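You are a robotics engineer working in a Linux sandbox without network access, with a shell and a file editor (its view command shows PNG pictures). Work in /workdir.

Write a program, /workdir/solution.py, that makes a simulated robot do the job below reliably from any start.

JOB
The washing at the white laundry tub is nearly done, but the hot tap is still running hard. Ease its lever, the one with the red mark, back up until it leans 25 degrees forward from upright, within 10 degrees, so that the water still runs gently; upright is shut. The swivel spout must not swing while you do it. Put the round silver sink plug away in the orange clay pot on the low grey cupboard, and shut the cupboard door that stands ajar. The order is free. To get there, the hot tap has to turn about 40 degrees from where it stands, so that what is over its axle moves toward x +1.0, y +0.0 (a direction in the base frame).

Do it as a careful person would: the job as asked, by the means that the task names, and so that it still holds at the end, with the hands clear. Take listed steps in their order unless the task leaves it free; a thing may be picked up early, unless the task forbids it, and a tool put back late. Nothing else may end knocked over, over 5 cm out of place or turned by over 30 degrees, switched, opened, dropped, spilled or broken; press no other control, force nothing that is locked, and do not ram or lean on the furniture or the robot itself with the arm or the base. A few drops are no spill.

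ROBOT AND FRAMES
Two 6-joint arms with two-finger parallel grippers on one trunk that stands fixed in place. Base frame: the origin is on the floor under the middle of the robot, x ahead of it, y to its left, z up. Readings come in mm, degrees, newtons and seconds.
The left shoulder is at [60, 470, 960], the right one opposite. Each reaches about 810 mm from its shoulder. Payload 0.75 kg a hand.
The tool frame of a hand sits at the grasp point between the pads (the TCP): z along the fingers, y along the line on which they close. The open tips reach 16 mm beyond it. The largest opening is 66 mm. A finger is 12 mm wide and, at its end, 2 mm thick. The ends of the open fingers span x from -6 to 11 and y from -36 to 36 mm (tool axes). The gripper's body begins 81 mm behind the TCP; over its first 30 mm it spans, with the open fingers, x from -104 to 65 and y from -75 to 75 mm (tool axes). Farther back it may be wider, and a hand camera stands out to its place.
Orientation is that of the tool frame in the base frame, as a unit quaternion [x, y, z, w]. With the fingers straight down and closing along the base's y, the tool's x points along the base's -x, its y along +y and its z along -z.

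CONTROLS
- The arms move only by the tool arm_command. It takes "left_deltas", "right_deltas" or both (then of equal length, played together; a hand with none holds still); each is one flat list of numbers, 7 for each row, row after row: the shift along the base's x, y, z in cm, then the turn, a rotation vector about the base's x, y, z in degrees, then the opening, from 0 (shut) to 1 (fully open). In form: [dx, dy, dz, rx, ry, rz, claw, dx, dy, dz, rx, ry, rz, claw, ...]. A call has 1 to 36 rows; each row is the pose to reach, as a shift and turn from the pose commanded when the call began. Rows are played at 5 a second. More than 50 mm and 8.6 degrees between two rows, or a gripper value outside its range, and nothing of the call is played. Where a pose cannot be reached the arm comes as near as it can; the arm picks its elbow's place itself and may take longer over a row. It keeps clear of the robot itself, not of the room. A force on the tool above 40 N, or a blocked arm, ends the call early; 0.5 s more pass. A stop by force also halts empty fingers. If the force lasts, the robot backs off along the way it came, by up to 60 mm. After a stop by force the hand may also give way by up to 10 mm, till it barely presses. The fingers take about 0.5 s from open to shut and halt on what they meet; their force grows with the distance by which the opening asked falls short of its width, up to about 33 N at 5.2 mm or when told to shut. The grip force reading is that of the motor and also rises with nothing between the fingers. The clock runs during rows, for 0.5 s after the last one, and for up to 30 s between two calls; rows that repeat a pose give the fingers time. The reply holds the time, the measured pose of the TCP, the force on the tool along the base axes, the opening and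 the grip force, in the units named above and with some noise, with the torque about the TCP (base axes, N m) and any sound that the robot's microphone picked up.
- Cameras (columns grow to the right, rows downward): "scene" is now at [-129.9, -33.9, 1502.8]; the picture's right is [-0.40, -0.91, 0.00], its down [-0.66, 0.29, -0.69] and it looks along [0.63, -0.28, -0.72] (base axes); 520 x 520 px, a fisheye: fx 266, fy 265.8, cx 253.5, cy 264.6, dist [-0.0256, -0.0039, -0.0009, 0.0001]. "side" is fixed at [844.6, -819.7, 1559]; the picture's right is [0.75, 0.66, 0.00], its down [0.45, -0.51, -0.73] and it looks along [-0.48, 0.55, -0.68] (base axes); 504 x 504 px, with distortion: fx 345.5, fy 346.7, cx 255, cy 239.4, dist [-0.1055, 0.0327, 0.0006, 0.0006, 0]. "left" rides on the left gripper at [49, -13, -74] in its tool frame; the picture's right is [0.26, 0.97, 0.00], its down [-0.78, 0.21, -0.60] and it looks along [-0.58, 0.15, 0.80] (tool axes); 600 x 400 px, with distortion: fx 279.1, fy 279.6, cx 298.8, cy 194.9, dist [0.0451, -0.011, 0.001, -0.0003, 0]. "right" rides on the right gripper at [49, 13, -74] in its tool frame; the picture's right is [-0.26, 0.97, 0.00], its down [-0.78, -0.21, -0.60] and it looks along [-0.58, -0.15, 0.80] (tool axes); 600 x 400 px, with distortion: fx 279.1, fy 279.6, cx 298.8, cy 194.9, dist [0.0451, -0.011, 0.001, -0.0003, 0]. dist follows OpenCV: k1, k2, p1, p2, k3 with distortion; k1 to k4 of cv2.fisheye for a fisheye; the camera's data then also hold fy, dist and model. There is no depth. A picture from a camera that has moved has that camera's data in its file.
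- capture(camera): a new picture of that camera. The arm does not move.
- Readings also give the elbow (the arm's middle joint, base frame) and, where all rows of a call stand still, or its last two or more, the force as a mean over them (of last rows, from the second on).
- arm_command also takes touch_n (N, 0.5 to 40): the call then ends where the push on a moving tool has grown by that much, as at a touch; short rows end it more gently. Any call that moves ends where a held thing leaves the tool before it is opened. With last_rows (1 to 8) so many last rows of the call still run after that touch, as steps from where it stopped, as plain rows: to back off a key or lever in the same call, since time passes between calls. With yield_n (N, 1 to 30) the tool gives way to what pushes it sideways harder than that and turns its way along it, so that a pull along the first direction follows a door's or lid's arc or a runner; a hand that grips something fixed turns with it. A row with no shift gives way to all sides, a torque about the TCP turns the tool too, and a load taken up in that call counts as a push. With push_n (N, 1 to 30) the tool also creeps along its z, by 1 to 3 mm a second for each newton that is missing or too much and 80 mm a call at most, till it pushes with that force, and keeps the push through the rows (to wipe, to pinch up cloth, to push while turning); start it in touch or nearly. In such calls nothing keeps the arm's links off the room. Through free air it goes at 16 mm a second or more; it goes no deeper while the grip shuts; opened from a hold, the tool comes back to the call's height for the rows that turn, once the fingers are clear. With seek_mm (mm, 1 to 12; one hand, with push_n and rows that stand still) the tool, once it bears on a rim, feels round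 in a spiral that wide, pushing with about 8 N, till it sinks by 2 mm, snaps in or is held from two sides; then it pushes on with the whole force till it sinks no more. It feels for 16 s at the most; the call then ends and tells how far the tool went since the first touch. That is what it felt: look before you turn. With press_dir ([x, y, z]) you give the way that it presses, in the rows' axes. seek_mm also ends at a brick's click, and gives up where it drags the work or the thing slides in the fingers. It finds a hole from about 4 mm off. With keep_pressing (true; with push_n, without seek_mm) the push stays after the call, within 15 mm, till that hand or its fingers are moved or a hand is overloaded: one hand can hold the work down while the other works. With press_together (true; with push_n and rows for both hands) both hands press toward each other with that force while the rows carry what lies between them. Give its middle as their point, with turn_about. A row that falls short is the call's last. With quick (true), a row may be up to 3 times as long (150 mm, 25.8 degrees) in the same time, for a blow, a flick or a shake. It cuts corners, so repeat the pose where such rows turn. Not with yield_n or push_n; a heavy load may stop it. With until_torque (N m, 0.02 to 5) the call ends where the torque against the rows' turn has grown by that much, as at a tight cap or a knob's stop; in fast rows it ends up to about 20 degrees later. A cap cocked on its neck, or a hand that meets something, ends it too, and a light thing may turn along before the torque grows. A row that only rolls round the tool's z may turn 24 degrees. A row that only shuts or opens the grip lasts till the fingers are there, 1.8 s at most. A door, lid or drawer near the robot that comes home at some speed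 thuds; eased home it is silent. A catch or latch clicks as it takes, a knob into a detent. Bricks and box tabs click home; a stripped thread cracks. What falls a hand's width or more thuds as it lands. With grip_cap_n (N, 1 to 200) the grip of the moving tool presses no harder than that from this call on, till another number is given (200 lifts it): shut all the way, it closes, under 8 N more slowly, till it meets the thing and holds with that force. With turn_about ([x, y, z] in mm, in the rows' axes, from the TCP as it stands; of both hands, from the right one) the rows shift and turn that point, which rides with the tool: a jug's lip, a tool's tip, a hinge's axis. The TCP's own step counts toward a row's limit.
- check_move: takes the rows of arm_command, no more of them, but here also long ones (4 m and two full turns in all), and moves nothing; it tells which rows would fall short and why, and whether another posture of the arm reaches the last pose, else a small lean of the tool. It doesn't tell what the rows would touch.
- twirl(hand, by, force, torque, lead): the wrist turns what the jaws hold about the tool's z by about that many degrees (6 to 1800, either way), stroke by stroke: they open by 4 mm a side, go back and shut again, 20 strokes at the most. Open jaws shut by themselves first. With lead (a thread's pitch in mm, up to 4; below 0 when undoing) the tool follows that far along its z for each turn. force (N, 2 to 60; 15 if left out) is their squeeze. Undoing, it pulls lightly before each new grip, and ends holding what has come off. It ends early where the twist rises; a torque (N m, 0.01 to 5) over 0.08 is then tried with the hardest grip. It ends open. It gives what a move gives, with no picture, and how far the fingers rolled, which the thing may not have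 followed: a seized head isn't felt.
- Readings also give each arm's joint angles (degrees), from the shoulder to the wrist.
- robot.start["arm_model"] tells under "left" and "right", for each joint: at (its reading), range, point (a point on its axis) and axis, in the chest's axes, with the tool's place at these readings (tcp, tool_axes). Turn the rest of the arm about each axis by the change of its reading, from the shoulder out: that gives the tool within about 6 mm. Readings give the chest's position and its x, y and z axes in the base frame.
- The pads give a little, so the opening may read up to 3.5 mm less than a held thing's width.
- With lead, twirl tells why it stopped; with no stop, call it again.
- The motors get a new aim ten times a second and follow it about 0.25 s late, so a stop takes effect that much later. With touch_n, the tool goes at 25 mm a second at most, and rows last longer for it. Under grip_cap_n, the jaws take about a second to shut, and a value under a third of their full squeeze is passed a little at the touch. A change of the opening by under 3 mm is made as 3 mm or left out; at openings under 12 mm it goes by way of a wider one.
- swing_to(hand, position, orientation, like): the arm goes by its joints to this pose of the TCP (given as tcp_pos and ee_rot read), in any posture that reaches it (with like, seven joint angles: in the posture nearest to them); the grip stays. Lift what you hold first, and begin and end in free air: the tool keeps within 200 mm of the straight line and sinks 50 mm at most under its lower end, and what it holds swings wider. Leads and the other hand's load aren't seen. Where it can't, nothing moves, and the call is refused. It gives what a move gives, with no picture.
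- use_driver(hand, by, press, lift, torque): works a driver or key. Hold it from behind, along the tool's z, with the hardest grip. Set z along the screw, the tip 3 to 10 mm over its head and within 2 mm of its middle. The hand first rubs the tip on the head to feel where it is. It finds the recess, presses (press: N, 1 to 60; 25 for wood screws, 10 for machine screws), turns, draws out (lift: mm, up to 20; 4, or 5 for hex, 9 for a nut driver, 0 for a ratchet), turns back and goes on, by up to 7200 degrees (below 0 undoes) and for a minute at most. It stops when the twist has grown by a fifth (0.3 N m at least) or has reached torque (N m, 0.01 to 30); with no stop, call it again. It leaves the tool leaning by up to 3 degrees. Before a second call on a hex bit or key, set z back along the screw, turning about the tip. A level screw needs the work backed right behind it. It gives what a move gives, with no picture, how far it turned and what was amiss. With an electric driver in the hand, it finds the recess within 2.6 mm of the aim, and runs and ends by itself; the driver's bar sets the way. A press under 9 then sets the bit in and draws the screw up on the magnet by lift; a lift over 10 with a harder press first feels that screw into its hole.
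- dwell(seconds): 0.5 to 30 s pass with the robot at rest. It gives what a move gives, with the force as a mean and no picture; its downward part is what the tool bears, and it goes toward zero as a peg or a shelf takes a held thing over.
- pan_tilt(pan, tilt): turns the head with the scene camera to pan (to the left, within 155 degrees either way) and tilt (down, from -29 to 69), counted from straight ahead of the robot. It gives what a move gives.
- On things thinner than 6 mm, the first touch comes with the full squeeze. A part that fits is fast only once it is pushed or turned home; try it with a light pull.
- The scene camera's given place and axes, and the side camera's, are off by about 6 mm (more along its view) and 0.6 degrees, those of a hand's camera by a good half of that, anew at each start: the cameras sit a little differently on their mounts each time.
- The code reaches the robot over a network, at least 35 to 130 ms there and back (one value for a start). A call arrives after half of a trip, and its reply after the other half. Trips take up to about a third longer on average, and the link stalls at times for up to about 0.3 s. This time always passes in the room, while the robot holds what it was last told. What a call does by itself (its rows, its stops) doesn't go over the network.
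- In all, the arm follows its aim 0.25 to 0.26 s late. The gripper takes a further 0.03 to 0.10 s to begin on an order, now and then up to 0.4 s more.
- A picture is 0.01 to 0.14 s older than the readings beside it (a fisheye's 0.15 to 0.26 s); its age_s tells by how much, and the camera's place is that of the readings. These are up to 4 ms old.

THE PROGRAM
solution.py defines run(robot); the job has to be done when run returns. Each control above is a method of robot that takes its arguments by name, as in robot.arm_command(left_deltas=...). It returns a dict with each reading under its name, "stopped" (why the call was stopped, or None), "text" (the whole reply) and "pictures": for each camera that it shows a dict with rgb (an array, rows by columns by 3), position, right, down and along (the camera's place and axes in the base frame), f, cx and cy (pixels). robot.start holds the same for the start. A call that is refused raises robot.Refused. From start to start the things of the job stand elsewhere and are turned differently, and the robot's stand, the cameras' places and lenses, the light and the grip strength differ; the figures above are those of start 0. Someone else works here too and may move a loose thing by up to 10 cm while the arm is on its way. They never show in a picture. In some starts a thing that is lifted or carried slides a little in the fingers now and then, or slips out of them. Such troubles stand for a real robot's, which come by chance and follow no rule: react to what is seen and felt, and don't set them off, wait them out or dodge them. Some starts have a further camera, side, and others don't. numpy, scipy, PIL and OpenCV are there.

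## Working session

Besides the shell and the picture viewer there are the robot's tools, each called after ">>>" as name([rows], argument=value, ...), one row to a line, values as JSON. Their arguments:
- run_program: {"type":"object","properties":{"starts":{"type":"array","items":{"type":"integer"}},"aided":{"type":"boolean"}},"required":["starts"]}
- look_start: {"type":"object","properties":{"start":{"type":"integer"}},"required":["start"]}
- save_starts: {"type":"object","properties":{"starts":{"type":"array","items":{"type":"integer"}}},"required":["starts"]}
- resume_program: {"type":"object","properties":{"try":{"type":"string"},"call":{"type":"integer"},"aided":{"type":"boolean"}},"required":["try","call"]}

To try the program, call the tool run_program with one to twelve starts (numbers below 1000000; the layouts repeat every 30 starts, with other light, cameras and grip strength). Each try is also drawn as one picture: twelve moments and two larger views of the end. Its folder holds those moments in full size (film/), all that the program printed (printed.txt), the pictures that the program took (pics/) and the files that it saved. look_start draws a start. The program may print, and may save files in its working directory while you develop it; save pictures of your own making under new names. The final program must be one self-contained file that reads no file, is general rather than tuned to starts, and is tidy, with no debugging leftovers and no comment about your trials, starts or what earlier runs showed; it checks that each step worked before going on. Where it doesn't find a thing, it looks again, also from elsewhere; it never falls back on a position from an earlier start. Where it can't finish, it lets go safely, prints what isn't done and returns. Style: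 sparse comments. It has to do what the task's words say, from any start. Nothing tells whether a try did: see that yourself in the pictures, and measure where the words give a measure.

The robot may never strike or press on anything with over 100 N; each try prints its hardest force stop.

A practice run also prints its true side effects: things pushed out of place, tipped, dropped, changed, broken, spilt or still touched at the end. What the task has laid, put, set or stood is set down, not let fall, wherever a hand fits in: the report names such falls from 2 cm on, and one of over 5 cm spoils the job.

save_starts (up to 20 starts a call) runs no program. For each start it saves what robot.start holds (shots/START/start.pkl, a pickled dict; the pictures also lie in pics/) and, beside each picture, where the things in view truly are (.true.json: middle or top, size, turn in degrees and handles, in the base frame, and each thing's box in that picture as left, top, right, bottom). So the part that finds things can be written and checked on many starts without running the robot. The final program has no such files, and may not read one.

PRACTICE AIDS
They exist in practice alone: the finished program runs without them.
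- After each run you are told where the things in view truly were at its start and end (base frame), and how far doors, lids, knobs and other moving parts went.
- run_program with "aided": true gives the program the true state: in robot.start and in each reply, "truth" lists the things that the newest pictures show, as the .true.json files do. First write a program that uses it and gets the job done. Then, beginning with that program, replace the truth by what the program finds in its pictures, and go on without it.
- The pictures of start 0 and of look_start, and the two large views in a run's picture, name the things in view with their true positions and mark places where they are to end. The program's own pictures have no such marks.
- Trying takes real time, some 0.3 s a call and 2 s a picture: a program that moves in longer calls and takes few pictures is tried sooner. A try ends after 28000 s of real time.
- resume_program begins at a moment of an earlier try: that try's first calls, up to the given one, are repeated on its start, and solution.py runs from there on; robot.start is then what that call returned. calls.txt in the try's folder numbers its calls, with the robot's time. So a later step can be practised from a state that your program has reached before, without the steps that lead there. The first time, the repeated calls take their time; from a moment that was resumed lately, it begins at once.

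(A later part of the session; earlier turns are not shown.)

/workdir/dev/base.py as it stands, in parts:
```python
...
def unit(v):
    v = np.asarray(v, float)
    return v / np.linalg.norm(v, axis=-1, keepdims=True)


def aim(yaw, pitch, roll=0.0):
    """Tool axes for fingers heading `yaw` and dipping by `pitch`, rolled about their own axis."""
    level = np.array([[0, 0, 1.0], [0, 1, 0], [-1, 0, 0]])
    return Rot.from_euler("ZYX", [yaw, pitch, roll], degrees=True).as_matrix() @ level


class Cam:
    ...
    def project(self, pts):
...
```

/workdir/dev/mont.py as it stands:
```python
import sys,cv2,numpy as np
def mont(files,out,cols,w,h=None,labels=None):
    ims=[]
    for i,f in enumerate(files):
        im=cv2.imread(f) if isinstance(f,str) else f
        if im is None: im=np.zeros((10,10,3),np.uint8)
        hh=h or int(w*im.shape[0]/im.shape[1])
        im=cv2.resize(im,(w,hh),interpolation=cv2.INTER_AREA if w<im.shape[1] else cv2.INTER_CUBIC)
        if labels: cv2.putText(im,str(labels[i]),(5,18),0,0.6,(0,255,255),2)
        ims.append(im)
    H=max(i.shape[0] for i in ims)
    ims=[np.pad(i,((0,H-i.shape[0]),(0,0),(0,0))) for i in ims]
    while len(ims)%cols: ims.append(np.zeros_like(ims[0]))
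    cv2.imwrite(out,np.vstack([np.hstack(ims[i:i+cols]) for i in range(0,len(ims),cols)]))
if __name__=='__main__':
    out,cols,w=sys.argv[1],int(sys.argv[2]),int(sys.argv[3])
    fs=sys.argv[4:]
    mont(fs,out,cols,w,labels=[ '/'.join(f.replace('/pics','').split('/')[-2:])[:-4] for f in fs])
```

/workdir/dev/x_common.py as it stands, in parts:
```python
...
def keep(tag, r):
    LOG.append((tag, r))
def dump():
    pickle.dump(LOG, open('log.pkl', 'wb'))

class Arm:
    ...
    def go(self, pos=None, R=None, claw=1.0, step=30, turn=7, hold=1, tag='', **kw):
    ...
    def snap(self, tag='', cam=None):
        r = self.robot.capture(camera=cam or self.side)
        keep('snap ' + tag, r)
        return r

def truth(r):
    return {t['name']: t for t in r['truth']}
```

View /workdir/dev/m1.png

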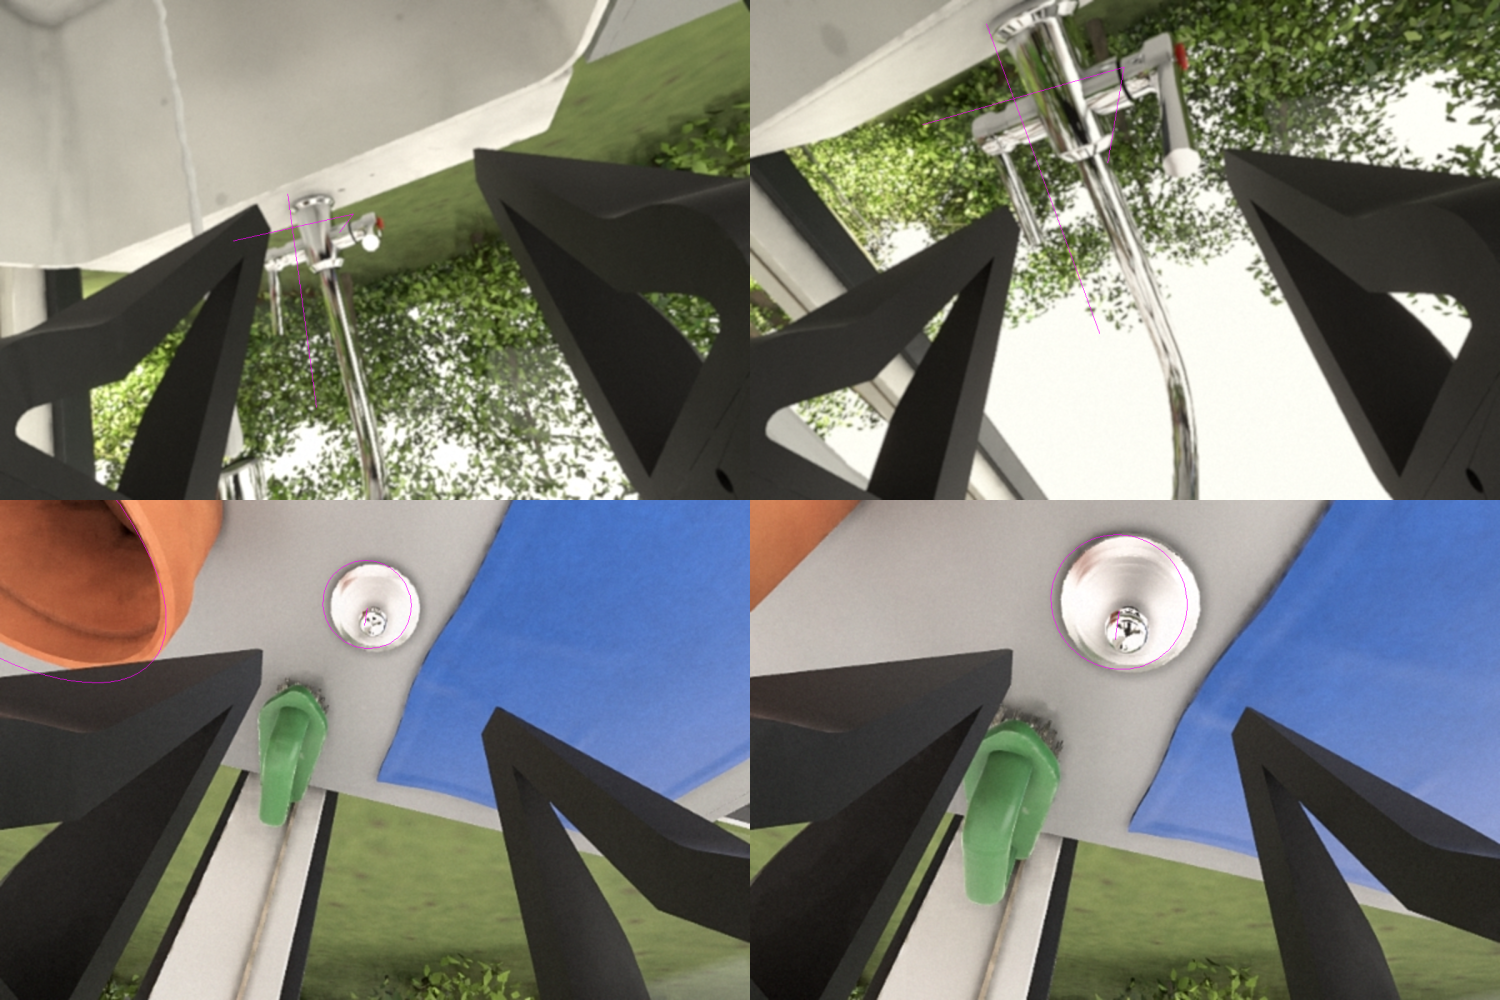

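```bash
cd /workdir; cat > dev/x2.py <<'E'
def cam_pose(side, eye, target, roll=0.0, off=0.0):
    """tool pose putting the camera at eye; tool heading toward target, dipped so that the target is `off` deg above the optical axis"""
    d = unit(np.asarray(target, float) - eye)
    yaw = np.degrees(np.arctan2(d[1], d[0])); pitch = np.degrees(-np.arcsin(d[2]))
    R = aim(yaw, pitch + 36 - off, roll)
    return np.asarray(eye) - R @ [49, -13 if side == 'left' else 13, -74], R

def run(robot):
    st = {'r': robot.start}
    keep('start', robot.start)
    T = truth(robot.start)
    L, Rr = Arm(robot, 'left', st), Arm(robot, 'right', st)
    try:
        piv = np.array(T['hot tap']['pivot']); hy = T['hot tap']['handles'][0][1]
        p = np.array(T['plug']['centre']); q = np.array(T['clay pot']['centre'])
        # fingers
        L.go([430, 100, 1100], aim(-45, 60), tag='f')
        for c in (1, .75, .5, .25, 0):
            L.go(claw=c, hold=4, tag=f'claw{c}'); L.snap(f'claw{c}')
        Rr.go([380, -330, 1150], aim(30, 60), tag='r')
        L.go([400, 60, 1130], aim(-30, 88), claw=0, tag='f')
        Rr.go(*cam_pose('right', [400, -220, 1190], [400, 60, 1190], off=10), tag='look'); Rr.snap('lookL_a')
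        L.go([400, 60, 1130], aim(0, 88), claw=0, tag='f'); Rr.snap('lookL_0')
        L.go([400, 60, 1130], aim(-45, 88), claw=0, tag='f'); Rr.snap('lookL_45')
        L.go([400, 60, 1130], aim(-90, 88), claw=0, tag='f'); Rr.snap('lookL_90')
        L.go(claw=.3, hold=4, tag='f'); Rr.snap('lookL_90b')
        L.go(claw=1, hold=4, tag='f'); Rr.snap('lookL_90c')
        Rr.go([380, -330, 1150], aim(0, 60), tag='r')
        # pot and plug
        L.go([q[0] - 60, q[1] + 40, 1040], aim(-35, 70), tag='pot1'); L.snap('pot1')
        L.go([q[0] - 10, q[1] + 10, 990], aim(-35, 62), tag='pot2'); L.snap('pot2')
        L.go([p[0] - 130, p[1] + 40, 900], aim(-20, 45), tag='plug1'); L.snap('plug1')
        L.go([p[0] - 60, p[1] + 25, 850], aim(-22, 40), tag='plug2'); L.snap('plug2')
        L.go([p[0] - 30, p[1] + 12, 860], aim(-22, 55), tag='plug3'); L.snap('plug3')
        L.go([400, 250, 1050], aim(-30, 80), tag='up')
        L.go([380, 200, 1000], aim(-20, 100), tag='door1'); L.snap('door1')
        L.go([300, 470, 1150], aim(0, 80), tag='park')
        r = robot.pan_tilt(pan=5, tilt=42); keep('pt', r); L.snap('cup', 'scene')
        # tap
        hub = np.array([piv[0], hy, piv[2]])
        for k, (az, el, d, off) in enumerate([(15, 22, 400, 15), (30, 22, 300, 15), (35, 18, 240, 15), (20, 20, 220, 20), (10, 15, 200, 15), (40, 10, 220, 10)]):
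            a, e = np.radians([az, el])
            eye = hub + d * np.array([-np.cos(a) * np.cos(e), np.sin(a) * np.cos(e), np.sin(e)])
            Rr.go(*cam_pose('right', eye, hub, off=off), tag=f'tap{k}', hold=2); Rr.snap(f'tap{k}')
    finally:
        dump()
E
cat dev/base.py dev/x_common.py dev/x2.py > solution.py
```

```text
(no output)
```

>>> run_program(starts=[2], aided=true)

```text
start 2: the program ran to its end; ended at 60 s after 54 calls; force stops 0; side effects: none; picture: runs/003_start2/film.png
truly, at the start (base frame, mm): hot tap middle [815.0, -417.0, 919.0], turned to 65.0 degrees (shut 0.0, open 85.0); plug middle [618.0, 199.0, 813.0], turned -12.0 degrees; clay pot middle [591.0, 60.0, 858.0], turned 180.0 degrees; right low cupboard door middle [391.0, 46.0, 441.0], turned to 25.0 degrees (shut 0.0, open 108.0); tap spout middle [756.0, -480.0, 1130.0], turned to 0.0 degrees (shut 0.0, open 60.0)
truly, at the end (base frame, mm): hot tap middle [815.0, -417.0, 919.0], turned to 65.0 degrees (shut 0.0, open 85.0); plug middle [618.0, 199.0, 813.0], turned -12.0 degrees; clay pot middle [591.0, 60.0, 858.0], turned 180.0 degrees; right low cupboard door middle [391.0, 46.0, 441.0], turned to 25.0 degrees (shut 0.0, open 108.0); tap spout middle [756.0, -480.0, 1130.0], turned to 0.0 degrees (shut 0.0, open 60.0); cold tap middle [834.0, -544.0, 931.0], turned to 0.0 degrees (shut 0.0, open 85.0); sponge middle [591.0, -50.0, 816.0]
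truly, parts that move: hot tap turns from 0 (shut) to 85 (open) degrees: 65 at the start, 65 to 65 on the way, 65 at the end; right low cupboard door turns from 0 (shut) to 108 (open) degrees: 25 at the start, 25 to 25 on the way, 25 at the end; tap spout turns from 0 (shut) to 60 (open) degrees: 0 at the start, 0 to 0 on the way, 0 at the end; cold tap turns from 0 (shut) to 85 (open) degrees: 0 at the start, 0 to 0 on the way, 0 at the end
[]
f t 27.7 pos [ 407.3   73.4 1116.5] err None [0. 0. 0.] F [-2.0, 3.1, -6.5] w 65.5 J [49.4, 40.8, 0.0, 15.8, -1.7, 113.2, 11.8] None []
r t 31.5 pos [ 380.  -328.6 1146.1] err [ 0.   1.4 -3.9] [ 1.  -0.3 -0.6] F [-3.3, -3.9, -8.5] w 66.0 J [32.9, -17.1, 0.0, 96.4, -16.6, 76.1, 32.4] None []
pot1 t 33.3 pos [ 528.   103.7 1049.9] err [-3.   3.7  9.9] [0.9 0.7 0.1] F [7.4, -6.4, 8.4] w 65.5 J [38.4, 38.4, 0.0, 36.4, -0.9, 84.2, 3.2] None []
pot2 t 34.9 pos [579.7  71.1 987.3] err [-1.3  1.1 -2.7] [-0.3 -0.4  0.2] F [-6.4, 4.4, 1.7] w 65.5 J [37.9, 50.2, 0.0, 28.6, -1.3, 73.7, 2.7] None []
plug1 t 37.5 pos [487.2 239.1 891.9] err [-0.8  0.1 -8.1] [-0.8 -0.7 -0.2] F [12.5, -10.6, -7.2] w 65.5 J [32.1, 13.5, 0.0, 118.9, -64.0, 10.0, 72.1] None []
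plug2 t 39.2 pos [553.5 223.2 859.8] err [-4.5 -0.8  9.8] [0.7 0.6 0.7] F [-12.0, 4.2, 7.0] w 65.5 J [28.0, 26.7, 0.0, 109.1, -149.1, 7.6, 153.0] None []
plug3 t 40.3 pos [558.6 222.8 859.9] err [-29.4  11.8  -0.1] [ 5.7 13.4  0.2] F [-12.5, 4.1, 4.9] w 65.5 J [27.8, 27.3, 0.0, 107.0, -133.4, 5.5, 137.3] None []
up t 41.8 pos [552.  225.9 852.9] err [ 152.   -24.1 -197.1] [16.2 32.7 -7. ] F [11.9, -6.7, -9.8] w 65.5 J [27.7, 27.1, 0.0, 107.1, -99.5, 3.7, 102.9] None []
door1 t 42.8 pos [550.1 225.9 854.3] err [ 170.1   25.9 -145.7] [20.5 52.1  2.7] F [12.3, -4.9, -9.8] w 65.5 J [27.7, 26.7, 0.0, 107.2, -86.3, 3.4, 89.7] None []
park t 47.1 pos [ 303.9  466.  1163.1] err [ 3.9 -4.  13.1] [ 0.3  0.4 -0.6] F [-0.1, -1.6, -9.9] w 65.5 J [0.9, -25.2, 0.0, 95.2, 0.0, 99.7, 1.4] None []
tap0 t 51.0 pos [ 554.8 -347.5 1042.6] err [-2.2 -0.3 -2.6] [ 0.2 -0.7  0. ] F [-14.6, -5.5, -2.5] w 66.0 J [24.3, 7.5, 0.0, 95.9, -40.3, 45.4, 60.0] None []
tap1 t 52.9 pos [ 662.8 -324.4 1007.9] err [ 0.4 -0.5  0.1] [ 0.2  0.6 -0.2] F [-24.8, -12.3, -5.1] w 66.0 J [24.7, 35.8, 0.0, 59.1, -43.4, 61.0, 68.1] None []
tap2 t 54.7 pos [ 712.3 -335.9  974.7] err [ 0.4  2.5 -1. ] [-0.1 -0.3 -0.3] F [-19.3, -8.2, -1.0] w 66.0 J [22.9, 50.9, 0.0, 39.4, -45.9, 65.3, 68.2] None []
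tap3 t 56.5 pos [ 719.  -380.2  955.9] err [  0.4  -0.4 -25.5] [ 0.4 -2.   0.7] F [27.9, 8.9, -1.9] w 66.0 J [16.1, 40.8, 0.0, 62.7, -47.0, 41.2, 62.8] None []
tap4 t 58.0 pos [ 729.7 -401.6  957.9] err [ 0.9  1.1 -0. ] [-0.6 -0.1  0. ] F [25.8, 6.8, -3.0] w 66.0 J [10.6, 38.0, 0.0, 68.3, -38.1, 26.8, 47.9] None []
tap5 t 60.2 pos [ 724.  -338.5  967.3] err [-3.6 -2.8 23. ] [ 1.4  1.6 -0.3] F [-32.9, -15.7, -3.2] w 66.0 J [23.8, 58.4, 0.0, 29.2, -52.3, 69.7, 72.3] None []
```

```bash
cd /workdir; cat > dev/lg.py <<'E'
import sys,glob,pickle,cv2,numpy as np
sys.path.insert(0,'/workdir/dev')
from base import *
from mont import mont
def load(n):
    d=glob.glob(f'/workdir/runs/{n:03d}_*')[0]
    return pickle.load(open(d+'/log.pkl','rb'))
def snaps(n):
    out={};last=None
    for tag,r in load(n):
        if 'left_tcp_pos' in r: last=r
        if tag.startswith('snap'):
            for c,p in r['pictures'].items():
                p=dict(p);p['state']=last;p['cam']=c;p['truth']=r.get('truth')
                out[tag[5:]]=p
    return out
if __name__=='__main__':
    S=snaps(int(sys.argv[1])); cols,w=int(sys.argv[2]),int(sys.argv[3]); tags=sys.argv[4:] or list(S)
    mont([np.ascontiguousarray(S[t]['rgb'][...,::-1]) for t in tags],'/workdir/dev/m1.png',cols,w,labels=tags)
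E
python3 dev/lg.py 3 2 750 lookL_0 lookL_90 lookL_90c claw0 claw0.25 claw0.5; cp dev/m1.png dev/m2.png; python3 dev/lg.py 3 2 750 pot1 pot2 plug1 plug2; cp dev/m1.png dev/m3.png; python3 dev/lg.py 3 2 750 tap0 tap1 tap2 tap3 tap4 tap5
```

```text
(no output)
```

View /workdir/dev/m2.png

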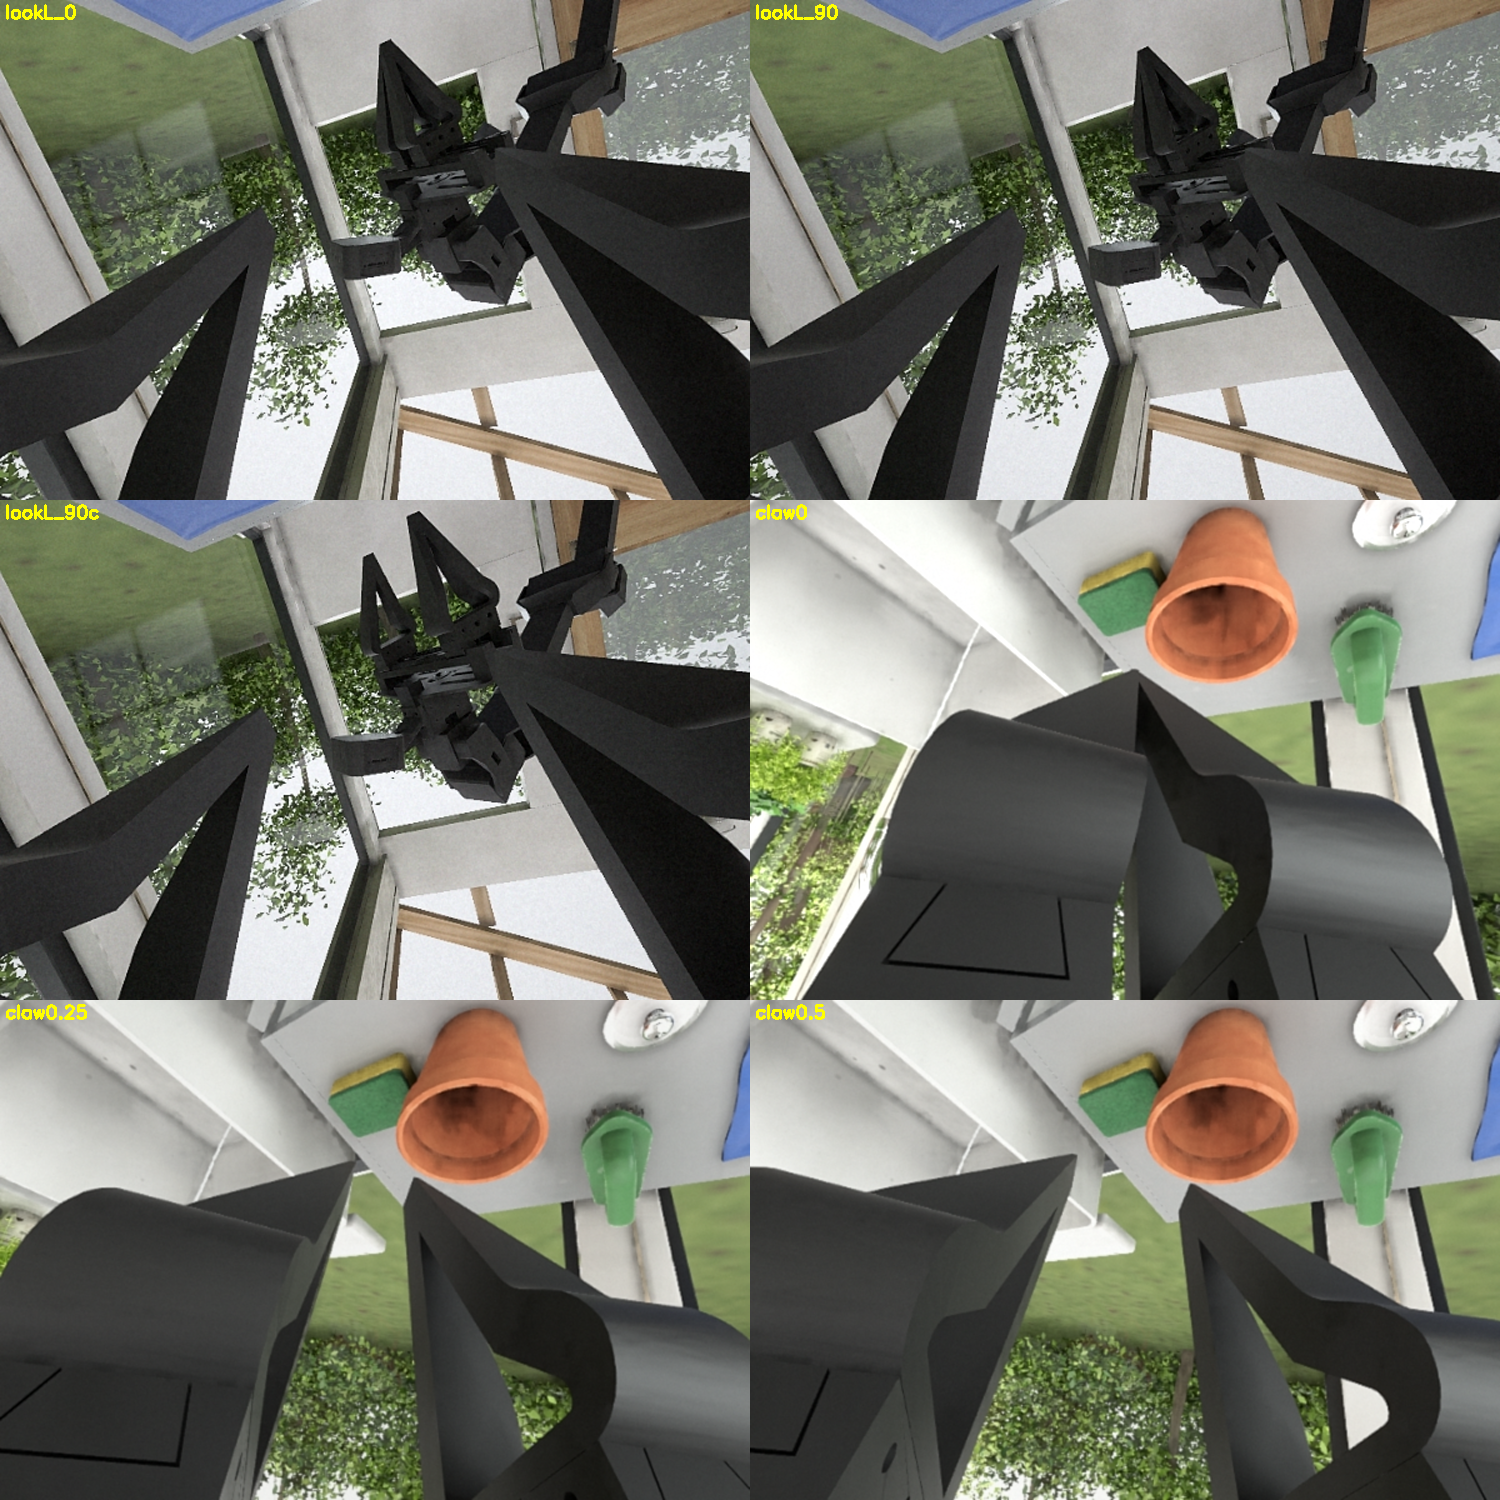

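View /workdir/dev/m3.png

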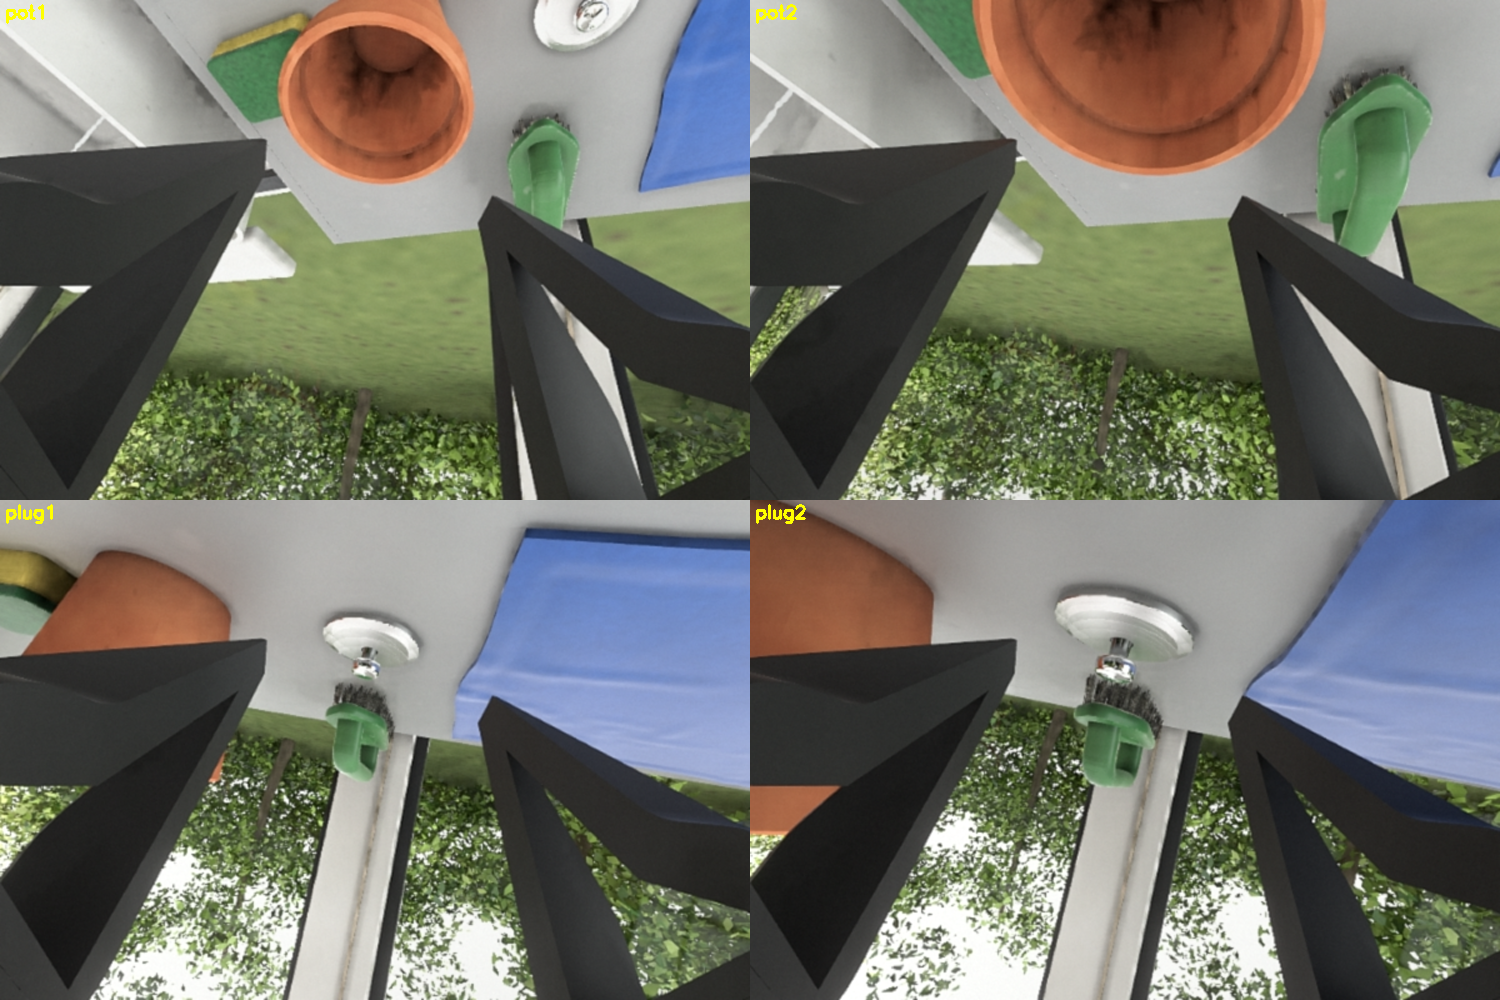

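View /workdir/dev/m1.png

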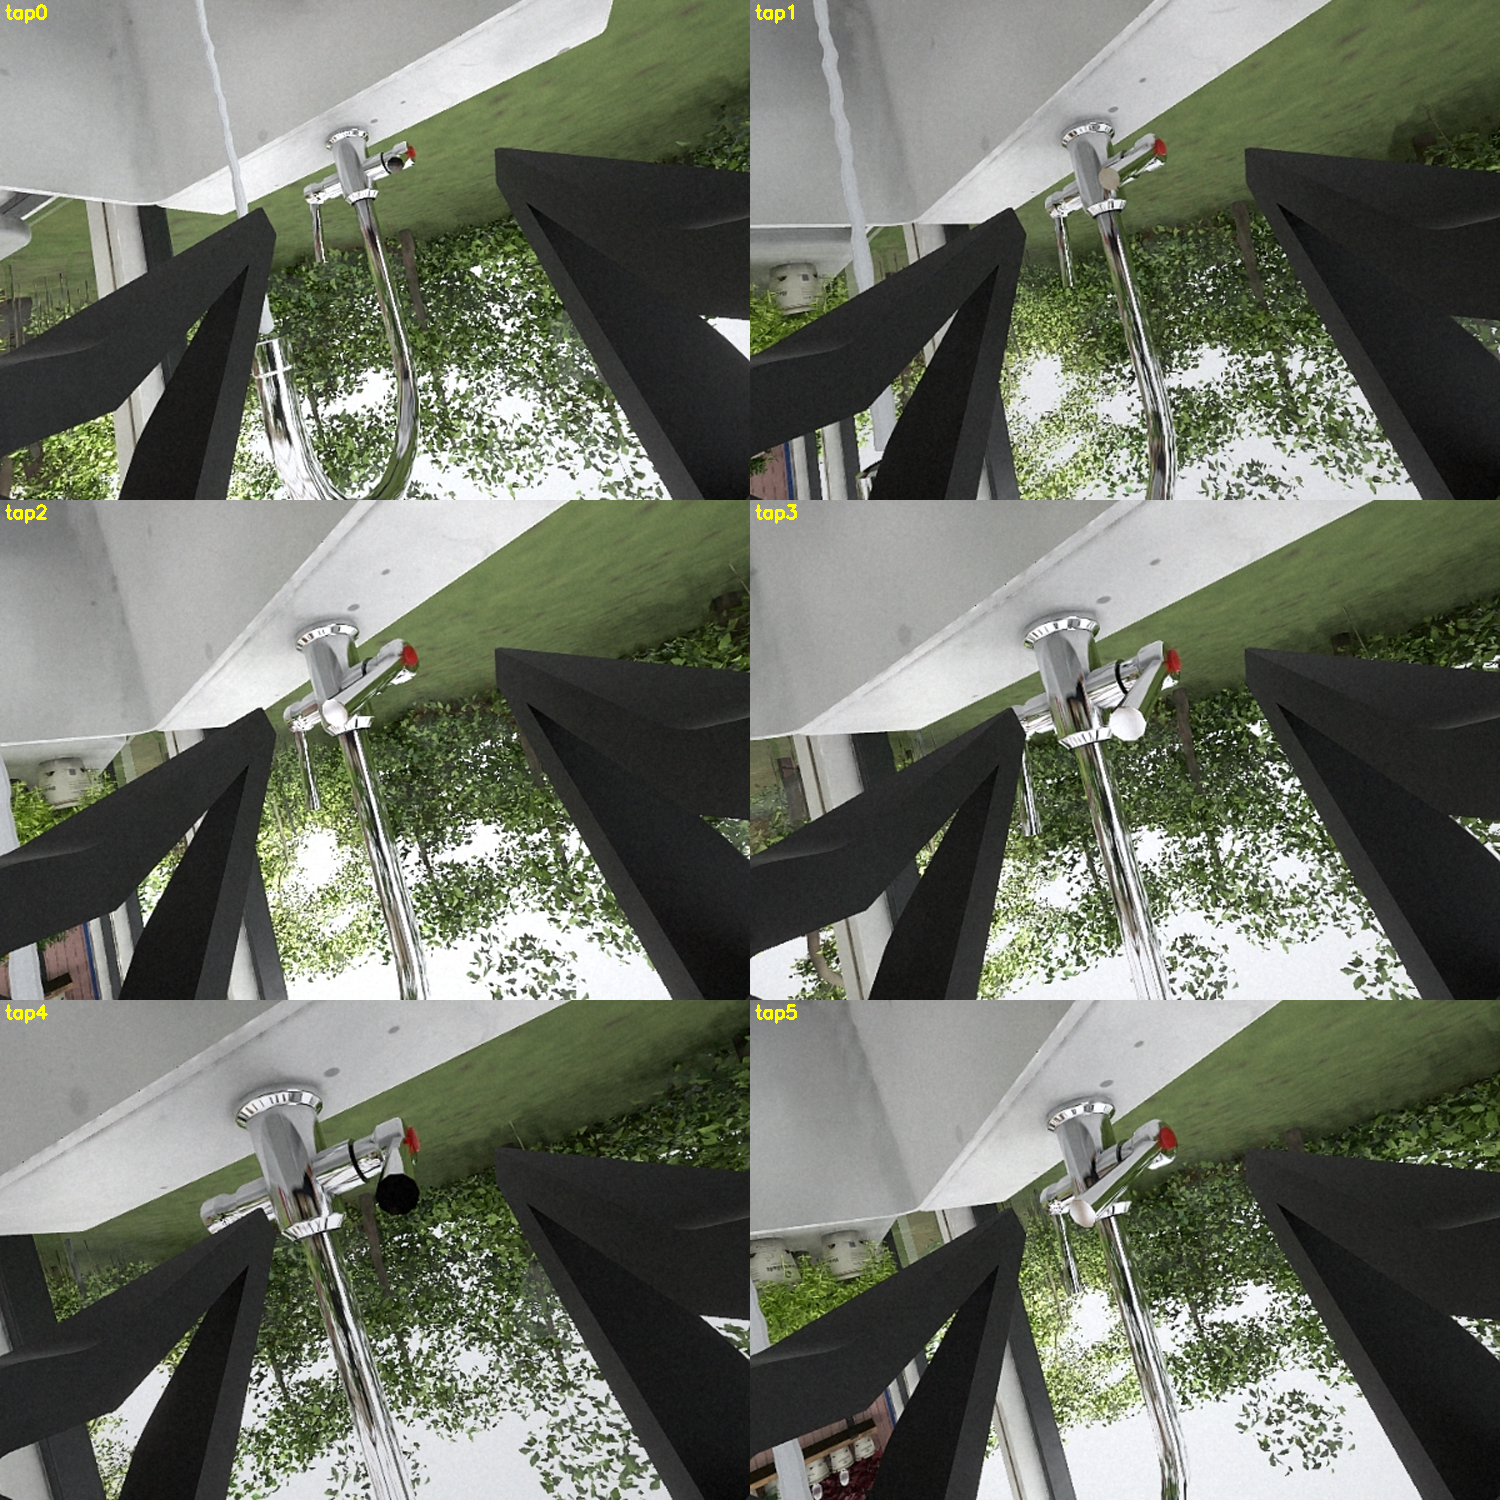

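```bash
cd /workdir; cat > dev/g1.py <<'E'
from lg import *
S=snaps(3)
def toolcam(p,side):
    st=p['state'];R=Rot.from_quat(st[side+'_ee_rot']).as_matrix();t=np.array(st[side+'_tcp_pos'])
    c=Cam(p);c.pos=R.T@(c.pos-t);c.R=R.T@c.R;return c
ims=[]
for tag in ('claw0.5','claw1'):
    p=S[tag];c=toolcam(p,'left');w=p['state']['left_width'];print(tag,w,c.pos,c.R.T.round(3))
    s=6
    Z,X=np.meshgrid(np.arange(-90,30,1/s),np.arange(-25,60,1/s))
    uv=c.project(np.stack([X,X*0+w/2,Z],-1)).astype(np.float32)
    im=cv2.remap(p['rgb'][...,::-1],uv[...,0],uv[...,1],cv2.INTER_CUBIC)
    im=(255*(im/255.)**.55).astype(np.uint8)
    for z in range(-90,30,10):
        cv2.line(im,((z+90)*s,0),((z+90)*s,999),(0,255,255),1);cv2.putText(im,str(z),((z+90)*s+2,12),0,.4,(0,0,255))
    for x in range(-20,60,10):
        cv2.line(im,(0,(x+25)*s),(999,(x+25)*s),(0,255,255),1);cv2.putText(im,str(x),(2,(x+25)*s-2),0,.4,(0,0,255))
    ims.append(im)
p=S['lookL_0'];im=cv2.resize(p['rgb'][10:250,250:470,::-1],None,fx=3,fy=3,interpolation=cv2.INTER_CUBIC);ims.append((255*(im/255.)**.55).astype(np.uint8))
p=S['plug2'];im=cv2.resize(p['rgb'][55:165,230:370,::-1],None,fx=5,fy=5,interpolation=cv2.INTER_CUBIC);ims.append(im)
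mont(ims,'/workdir/dev/m1.png',2,720)
E
cd dev; python3 g1.py; grep -E "^(f|look|claw)" ../runs/003_start2/printed.txt | cut -c1-190 | tail -8
```

```text
claw0.5 32.9 [ 48.77235454 -12.98719478 -73.73282989] [[ 0.256  0.967  0.001]
 [-0.775  0.206 -0.598]
 [-0.578  0.152  0.802]]
claw1 66.0 [ 49.00237469 -13.37626188 -73.86712999] [[ 0.258  0.966 -0.001]
 [-0.776  0.206 -0.596]
 [-0.576  0.155  0.803]]
claw0 t 12.0 pos [ 433.2   98.5 1090.3] err None [0. 0. 0.] F [10.0, -10.5, 5.6] w 0.0 J [44.5, 14.7, 0.0, 69.4, 1.1, 67.6, -0.8] None []
f t 17.5 pos [ 409.    75.3 1128.6] err [ 9.  15.3 -1.4] [6.6 8.  5. ] F [-4.4, 7.0, -2.2] w 0.0 J [49.2, 40.6, 0.0, 13.9, -1.9, 113.3, 13.1] None []
look t 20.4 pos [ 413.4 -131.4 1200.3] err [ 0.4  0.6 -1.3] [ 0.  -0.6  0.5] F [-16.0, -7.4, -9.5] w 66.0 J [24.3, 5.7, 0.0, 77.5, 59.6, 71.5, -71.9] None []
f t 21.4 pos [ 410.    73.5 1118.2] err [ 10.   13.5 -11.8] [ 3.5  8.5 33.6] F [5.0, -4.7, 1.7] w 0.0 J [49.3, 41.5, 0.0, 14.1, -2.2, 113.5, 14.5] None []
f t 22.3 pos [ 410.1   72.7 1114. ] err [ 10.1  12.7 -16. ] [  6.    6.1 -11.3] F [5.2, -3.7, -0.6] w 0.0 J [49.4, 41.5, 0.0, 15.0, -2.2, 113.1, 14.5] None []
f t 23.3 pos [ 405.8   74.9 1123.7] err [ 5.8 14.9 -6.3] [  8.7   3.4 -53.2] F [-5.7, 6.9, -4.2] w 0.0 J [49.4, 40.8, 0.0, 14.3, -1.7, 114.0, 11.8] None []
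f t 25.7 pos [ 405.9   75.2 1122.3] err None [0. 0. 0.] F [-0.2, -0.8, -0.4] w 20.0 J [49.4, 40.9, 0.0, 14.3, -1.7, 114.2, 11.8] None []
f t 27.7 pos [ 407.3   73.4 1116.5] err None [0. 0. 0.] F [-2.0, 3.1, -6.5] w 65.5 J [49.4, 40.8, 0.0, 15.8, -1.7, 113.2, 11.8] None []
```

View /workdir/dev/m1.png

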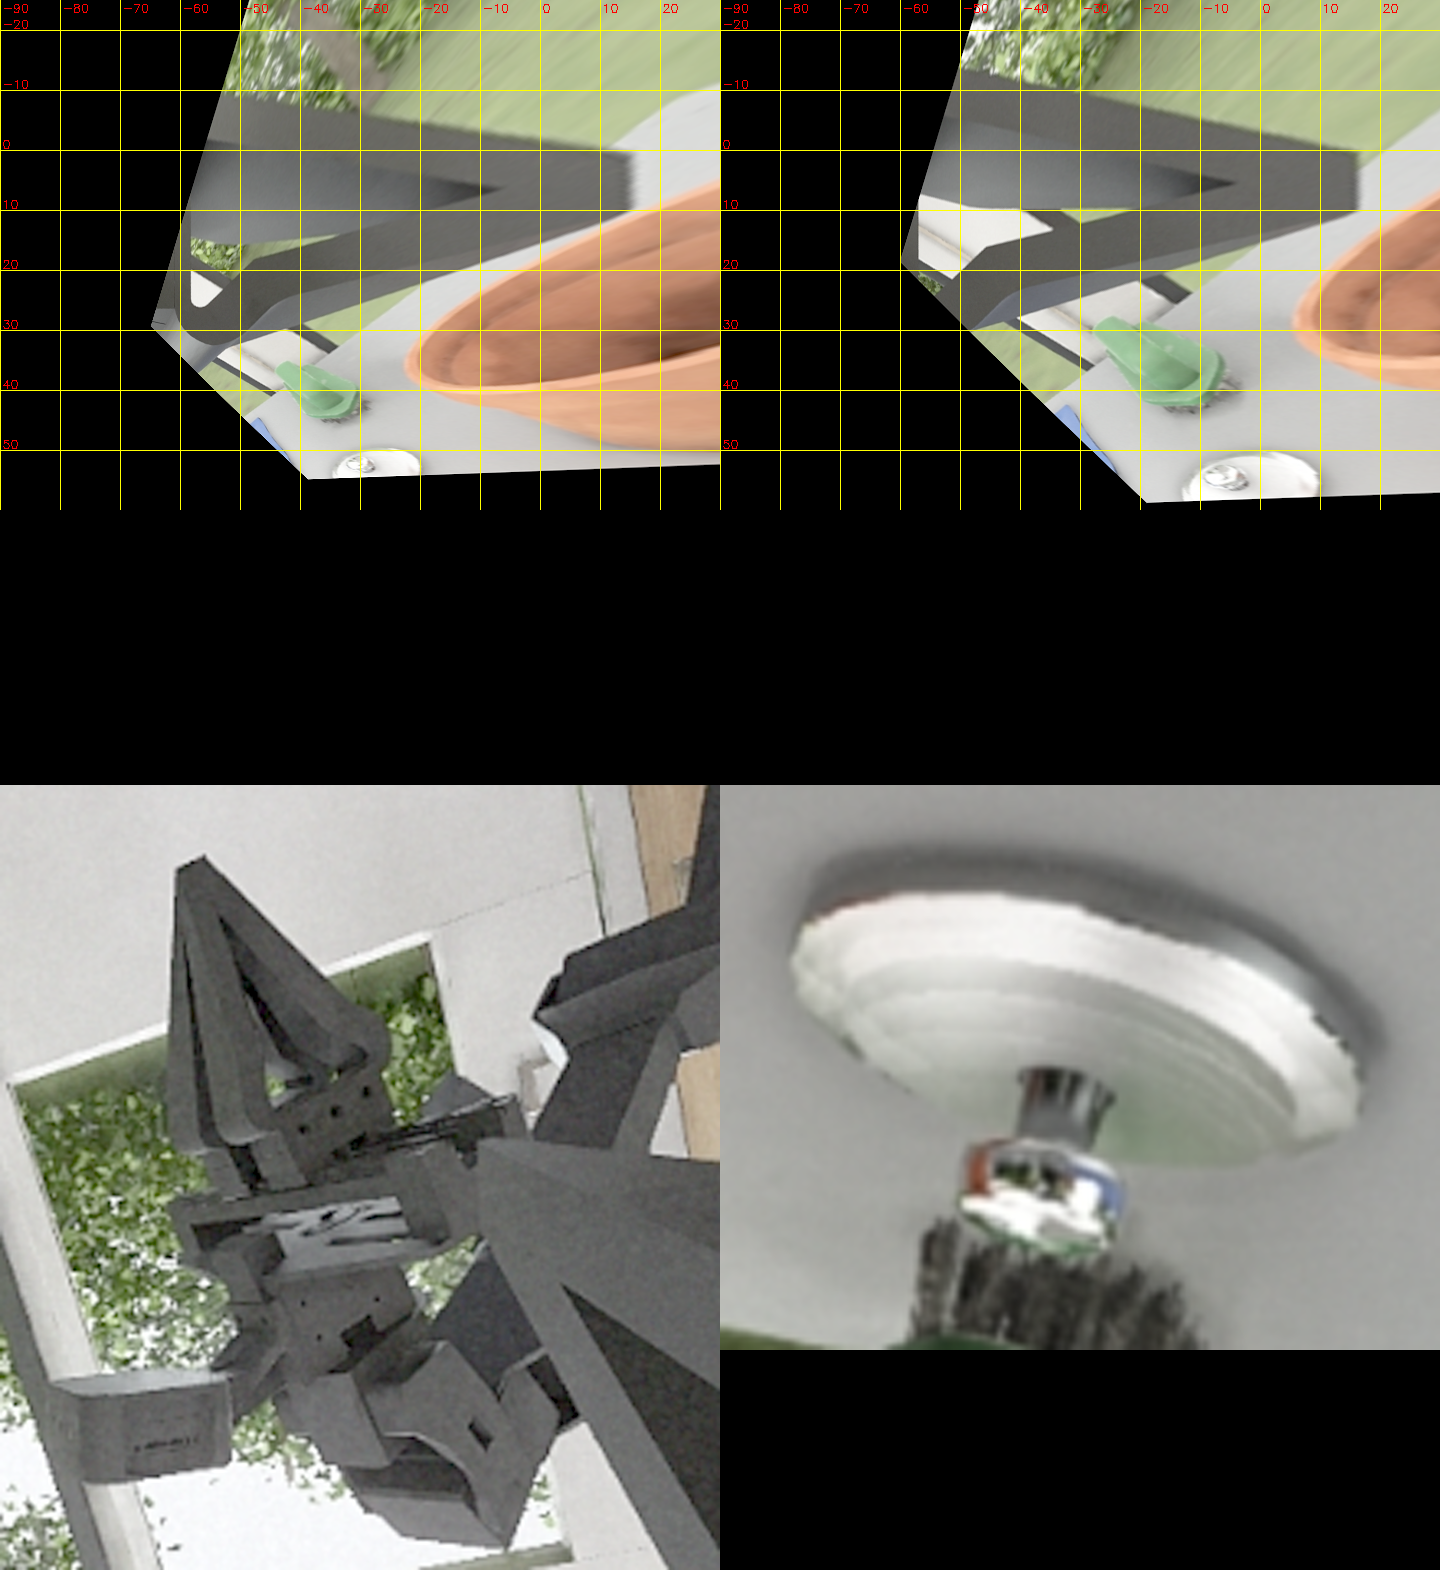

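```bash
cd /workdir; cat > dev/kin.py <<'E'
class Chain:
    """Kinematics of one arm, from the model that the robot gives."""

    def __init__(self, start, side):
        m = start["arm_model"][side]
        chest, axes = np.array(start["chest position"], float), np.array(start["chest axes"], float).T
        self.used = [i for i, a in enumerate(m["axis"]) if np.linalg.norm(a) > 0.5]
        self.zero = np.array(m["at"], float)[self.used]
        self.limits = np.array(m["range"], float)[self.used]
        self.points = np.array(m["point"], float)[self.used] @ axes.T + chest
        self.axes = unit(np.array(m["axis"], float)[self.used] @ axes.T)
        self.tcp = axes @ m["tcp"] + chest
        self.tool = Rot.from_matrix(axes @ np.array(m["tool_axes"], float).T).as_matrix()
        self.shoulder = self.points[1]

    def forward(self, q):
        turns = Rot.from_rotvec(self.axes * np.radians(q - self.zero)[:, None]).as_matrix()
        R, t, points, axes = np.eye(3), np.zeros(3), [], []
        for turn, point, axis in zip(turns, self.points, self.axes):
            points.append(R @ point + t)
            axes.append(R @ axis)
            t = t + R @ (point - turn @ point)
            R = R @ turn
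        pos = R @ self.tcp + t
        J = np.vstack([np.cross(axes, pos - np.array(points)).T, 200 * np.array(axes).T]) * np.pi / 180
        return pos, R @ self.tool, J

    def inverse(self, pos, R, q):
        """Joint angles nearest to q for a tool pose, and by how many mm they miss it."""
        q = np.array(q, float)
        for _ in range(60):
            p, M, J = self.forward(q)
            e = np.r_[pos - p, 200 * Rot.from_matrix(R @ M.T).as_rotvec()]
            if np.linalg.norm(e) < 0.02:
                break
            step = np.linalg.solve(J.T @ J + 0.005 * np.eye(6), J.T @ e)
            q = np.clip(q + step * min(1, 15 / (np.abs(step).max() + 1e-9)), *self.limits.T)
        return q, np.linalg.norm(e)
E
cat > dev/x_rec.py <<'E'
LOG = []
class Rec:
    def __init__(self, robot):
        self._r = robot; self.start = robot.start; self.Refused = robot.Refused; self.tag = ''
        LOG.append(('start', {}, robot.start, ''))
    def __getattr__(self, name):
        f = getattr(self._r, name)
        def g(**kw):
            r = f(**kw); LOG.append((name, kw, r, self.tag)); return r
        return g
def dump():
    pickle.dump(LOG, open('log.pkl', 'wb'))
def truth(r):
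    return {t['name']: t for t in r['truth']}
E
cat > dev/x3.py <<'E'
def run(robot):
    robot = Rec(robot)
    rng = np.random.default_rng(0)
    try:
        for side, p0, R0, like in (('left', [540, 130, 1010], aim(-25, 62, 180), [35, 40, 0, 40, 0, 70, 168]), ('right', [620, -340, 960], aim(0, 0), [12, 20, 0, 110, 0, -35, 0])):
            ch = Chain(robot.start, side)
            q, e = ch.inverse(np.array(p0, float), R0, np.array(like)[ch.used]); print(side, q.round(1), e)
            if e > 1:
                q, e = ch.inverse(np.array(p0, float), R0, np.array(like)[ch.used] * [1, 1, 1, 1, 1, -1]); print(side, q.round(1), e)
            like = np.zeros(7); like[ch.used] = q
            if side == 'right':
                r = robot.swing_to(hand=side, position=[420, -380, 1080], orientation=Rot.from_matrix(aim(0, 0)).as_quat().tolist(), like=like.tolist()); print(r['text'])
            r = robot.swing_to(hand=side, position=p0, orientation=Rot.from_matrix(R0).as_quat().tolist(), like=like.tolist())
            print(r['t'], r[side + '_tcp_pos'], r[side + '_joint angles'], r['stopped'])
            cp, cR = np.array(p0, float), R0
            for k in range(40):
                s = [1, .3, .6][k % 3]
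                tp = p0 + rng.uniform(-20, 20, 3) if s == 1 else cp + s * rng.uniform(-15, 15, 3)
                tR = Rot.from_rotvec(rng.uniform(-3, 3, 3), degrees=True).as_matrix() @ R0 if s == 1 else Rot.from_rotvec(s * rng.uniform(-2, 2, 3), degrees=True).as_matrix() @ cR
                d, w = tp - cp, Rot.from_matrix(tR @ cR.T).as_rotvec(degrees=True)
                n = 3 if k < 20 else 8
                rows = [[*(d * i / n / 10), *(w * i / n), 1] for i in range(1, n + 1)]
                rows += rows[-1:]
                r = robot.arm_command(**{side + '_deltas': [float(x) for row in rows for x in row]})
                if r['stopped']: print(k, r['stopped'])
                cp, cR = tp, tR
            r = robot.dwell(seconds=2)
            robot.capture(camera=side)
    finally:
        dump()
E
cat dev/base.py dev/kin.py dev/x_rec.py dev/x3.py > solution.py
```

```text
(no output)
```

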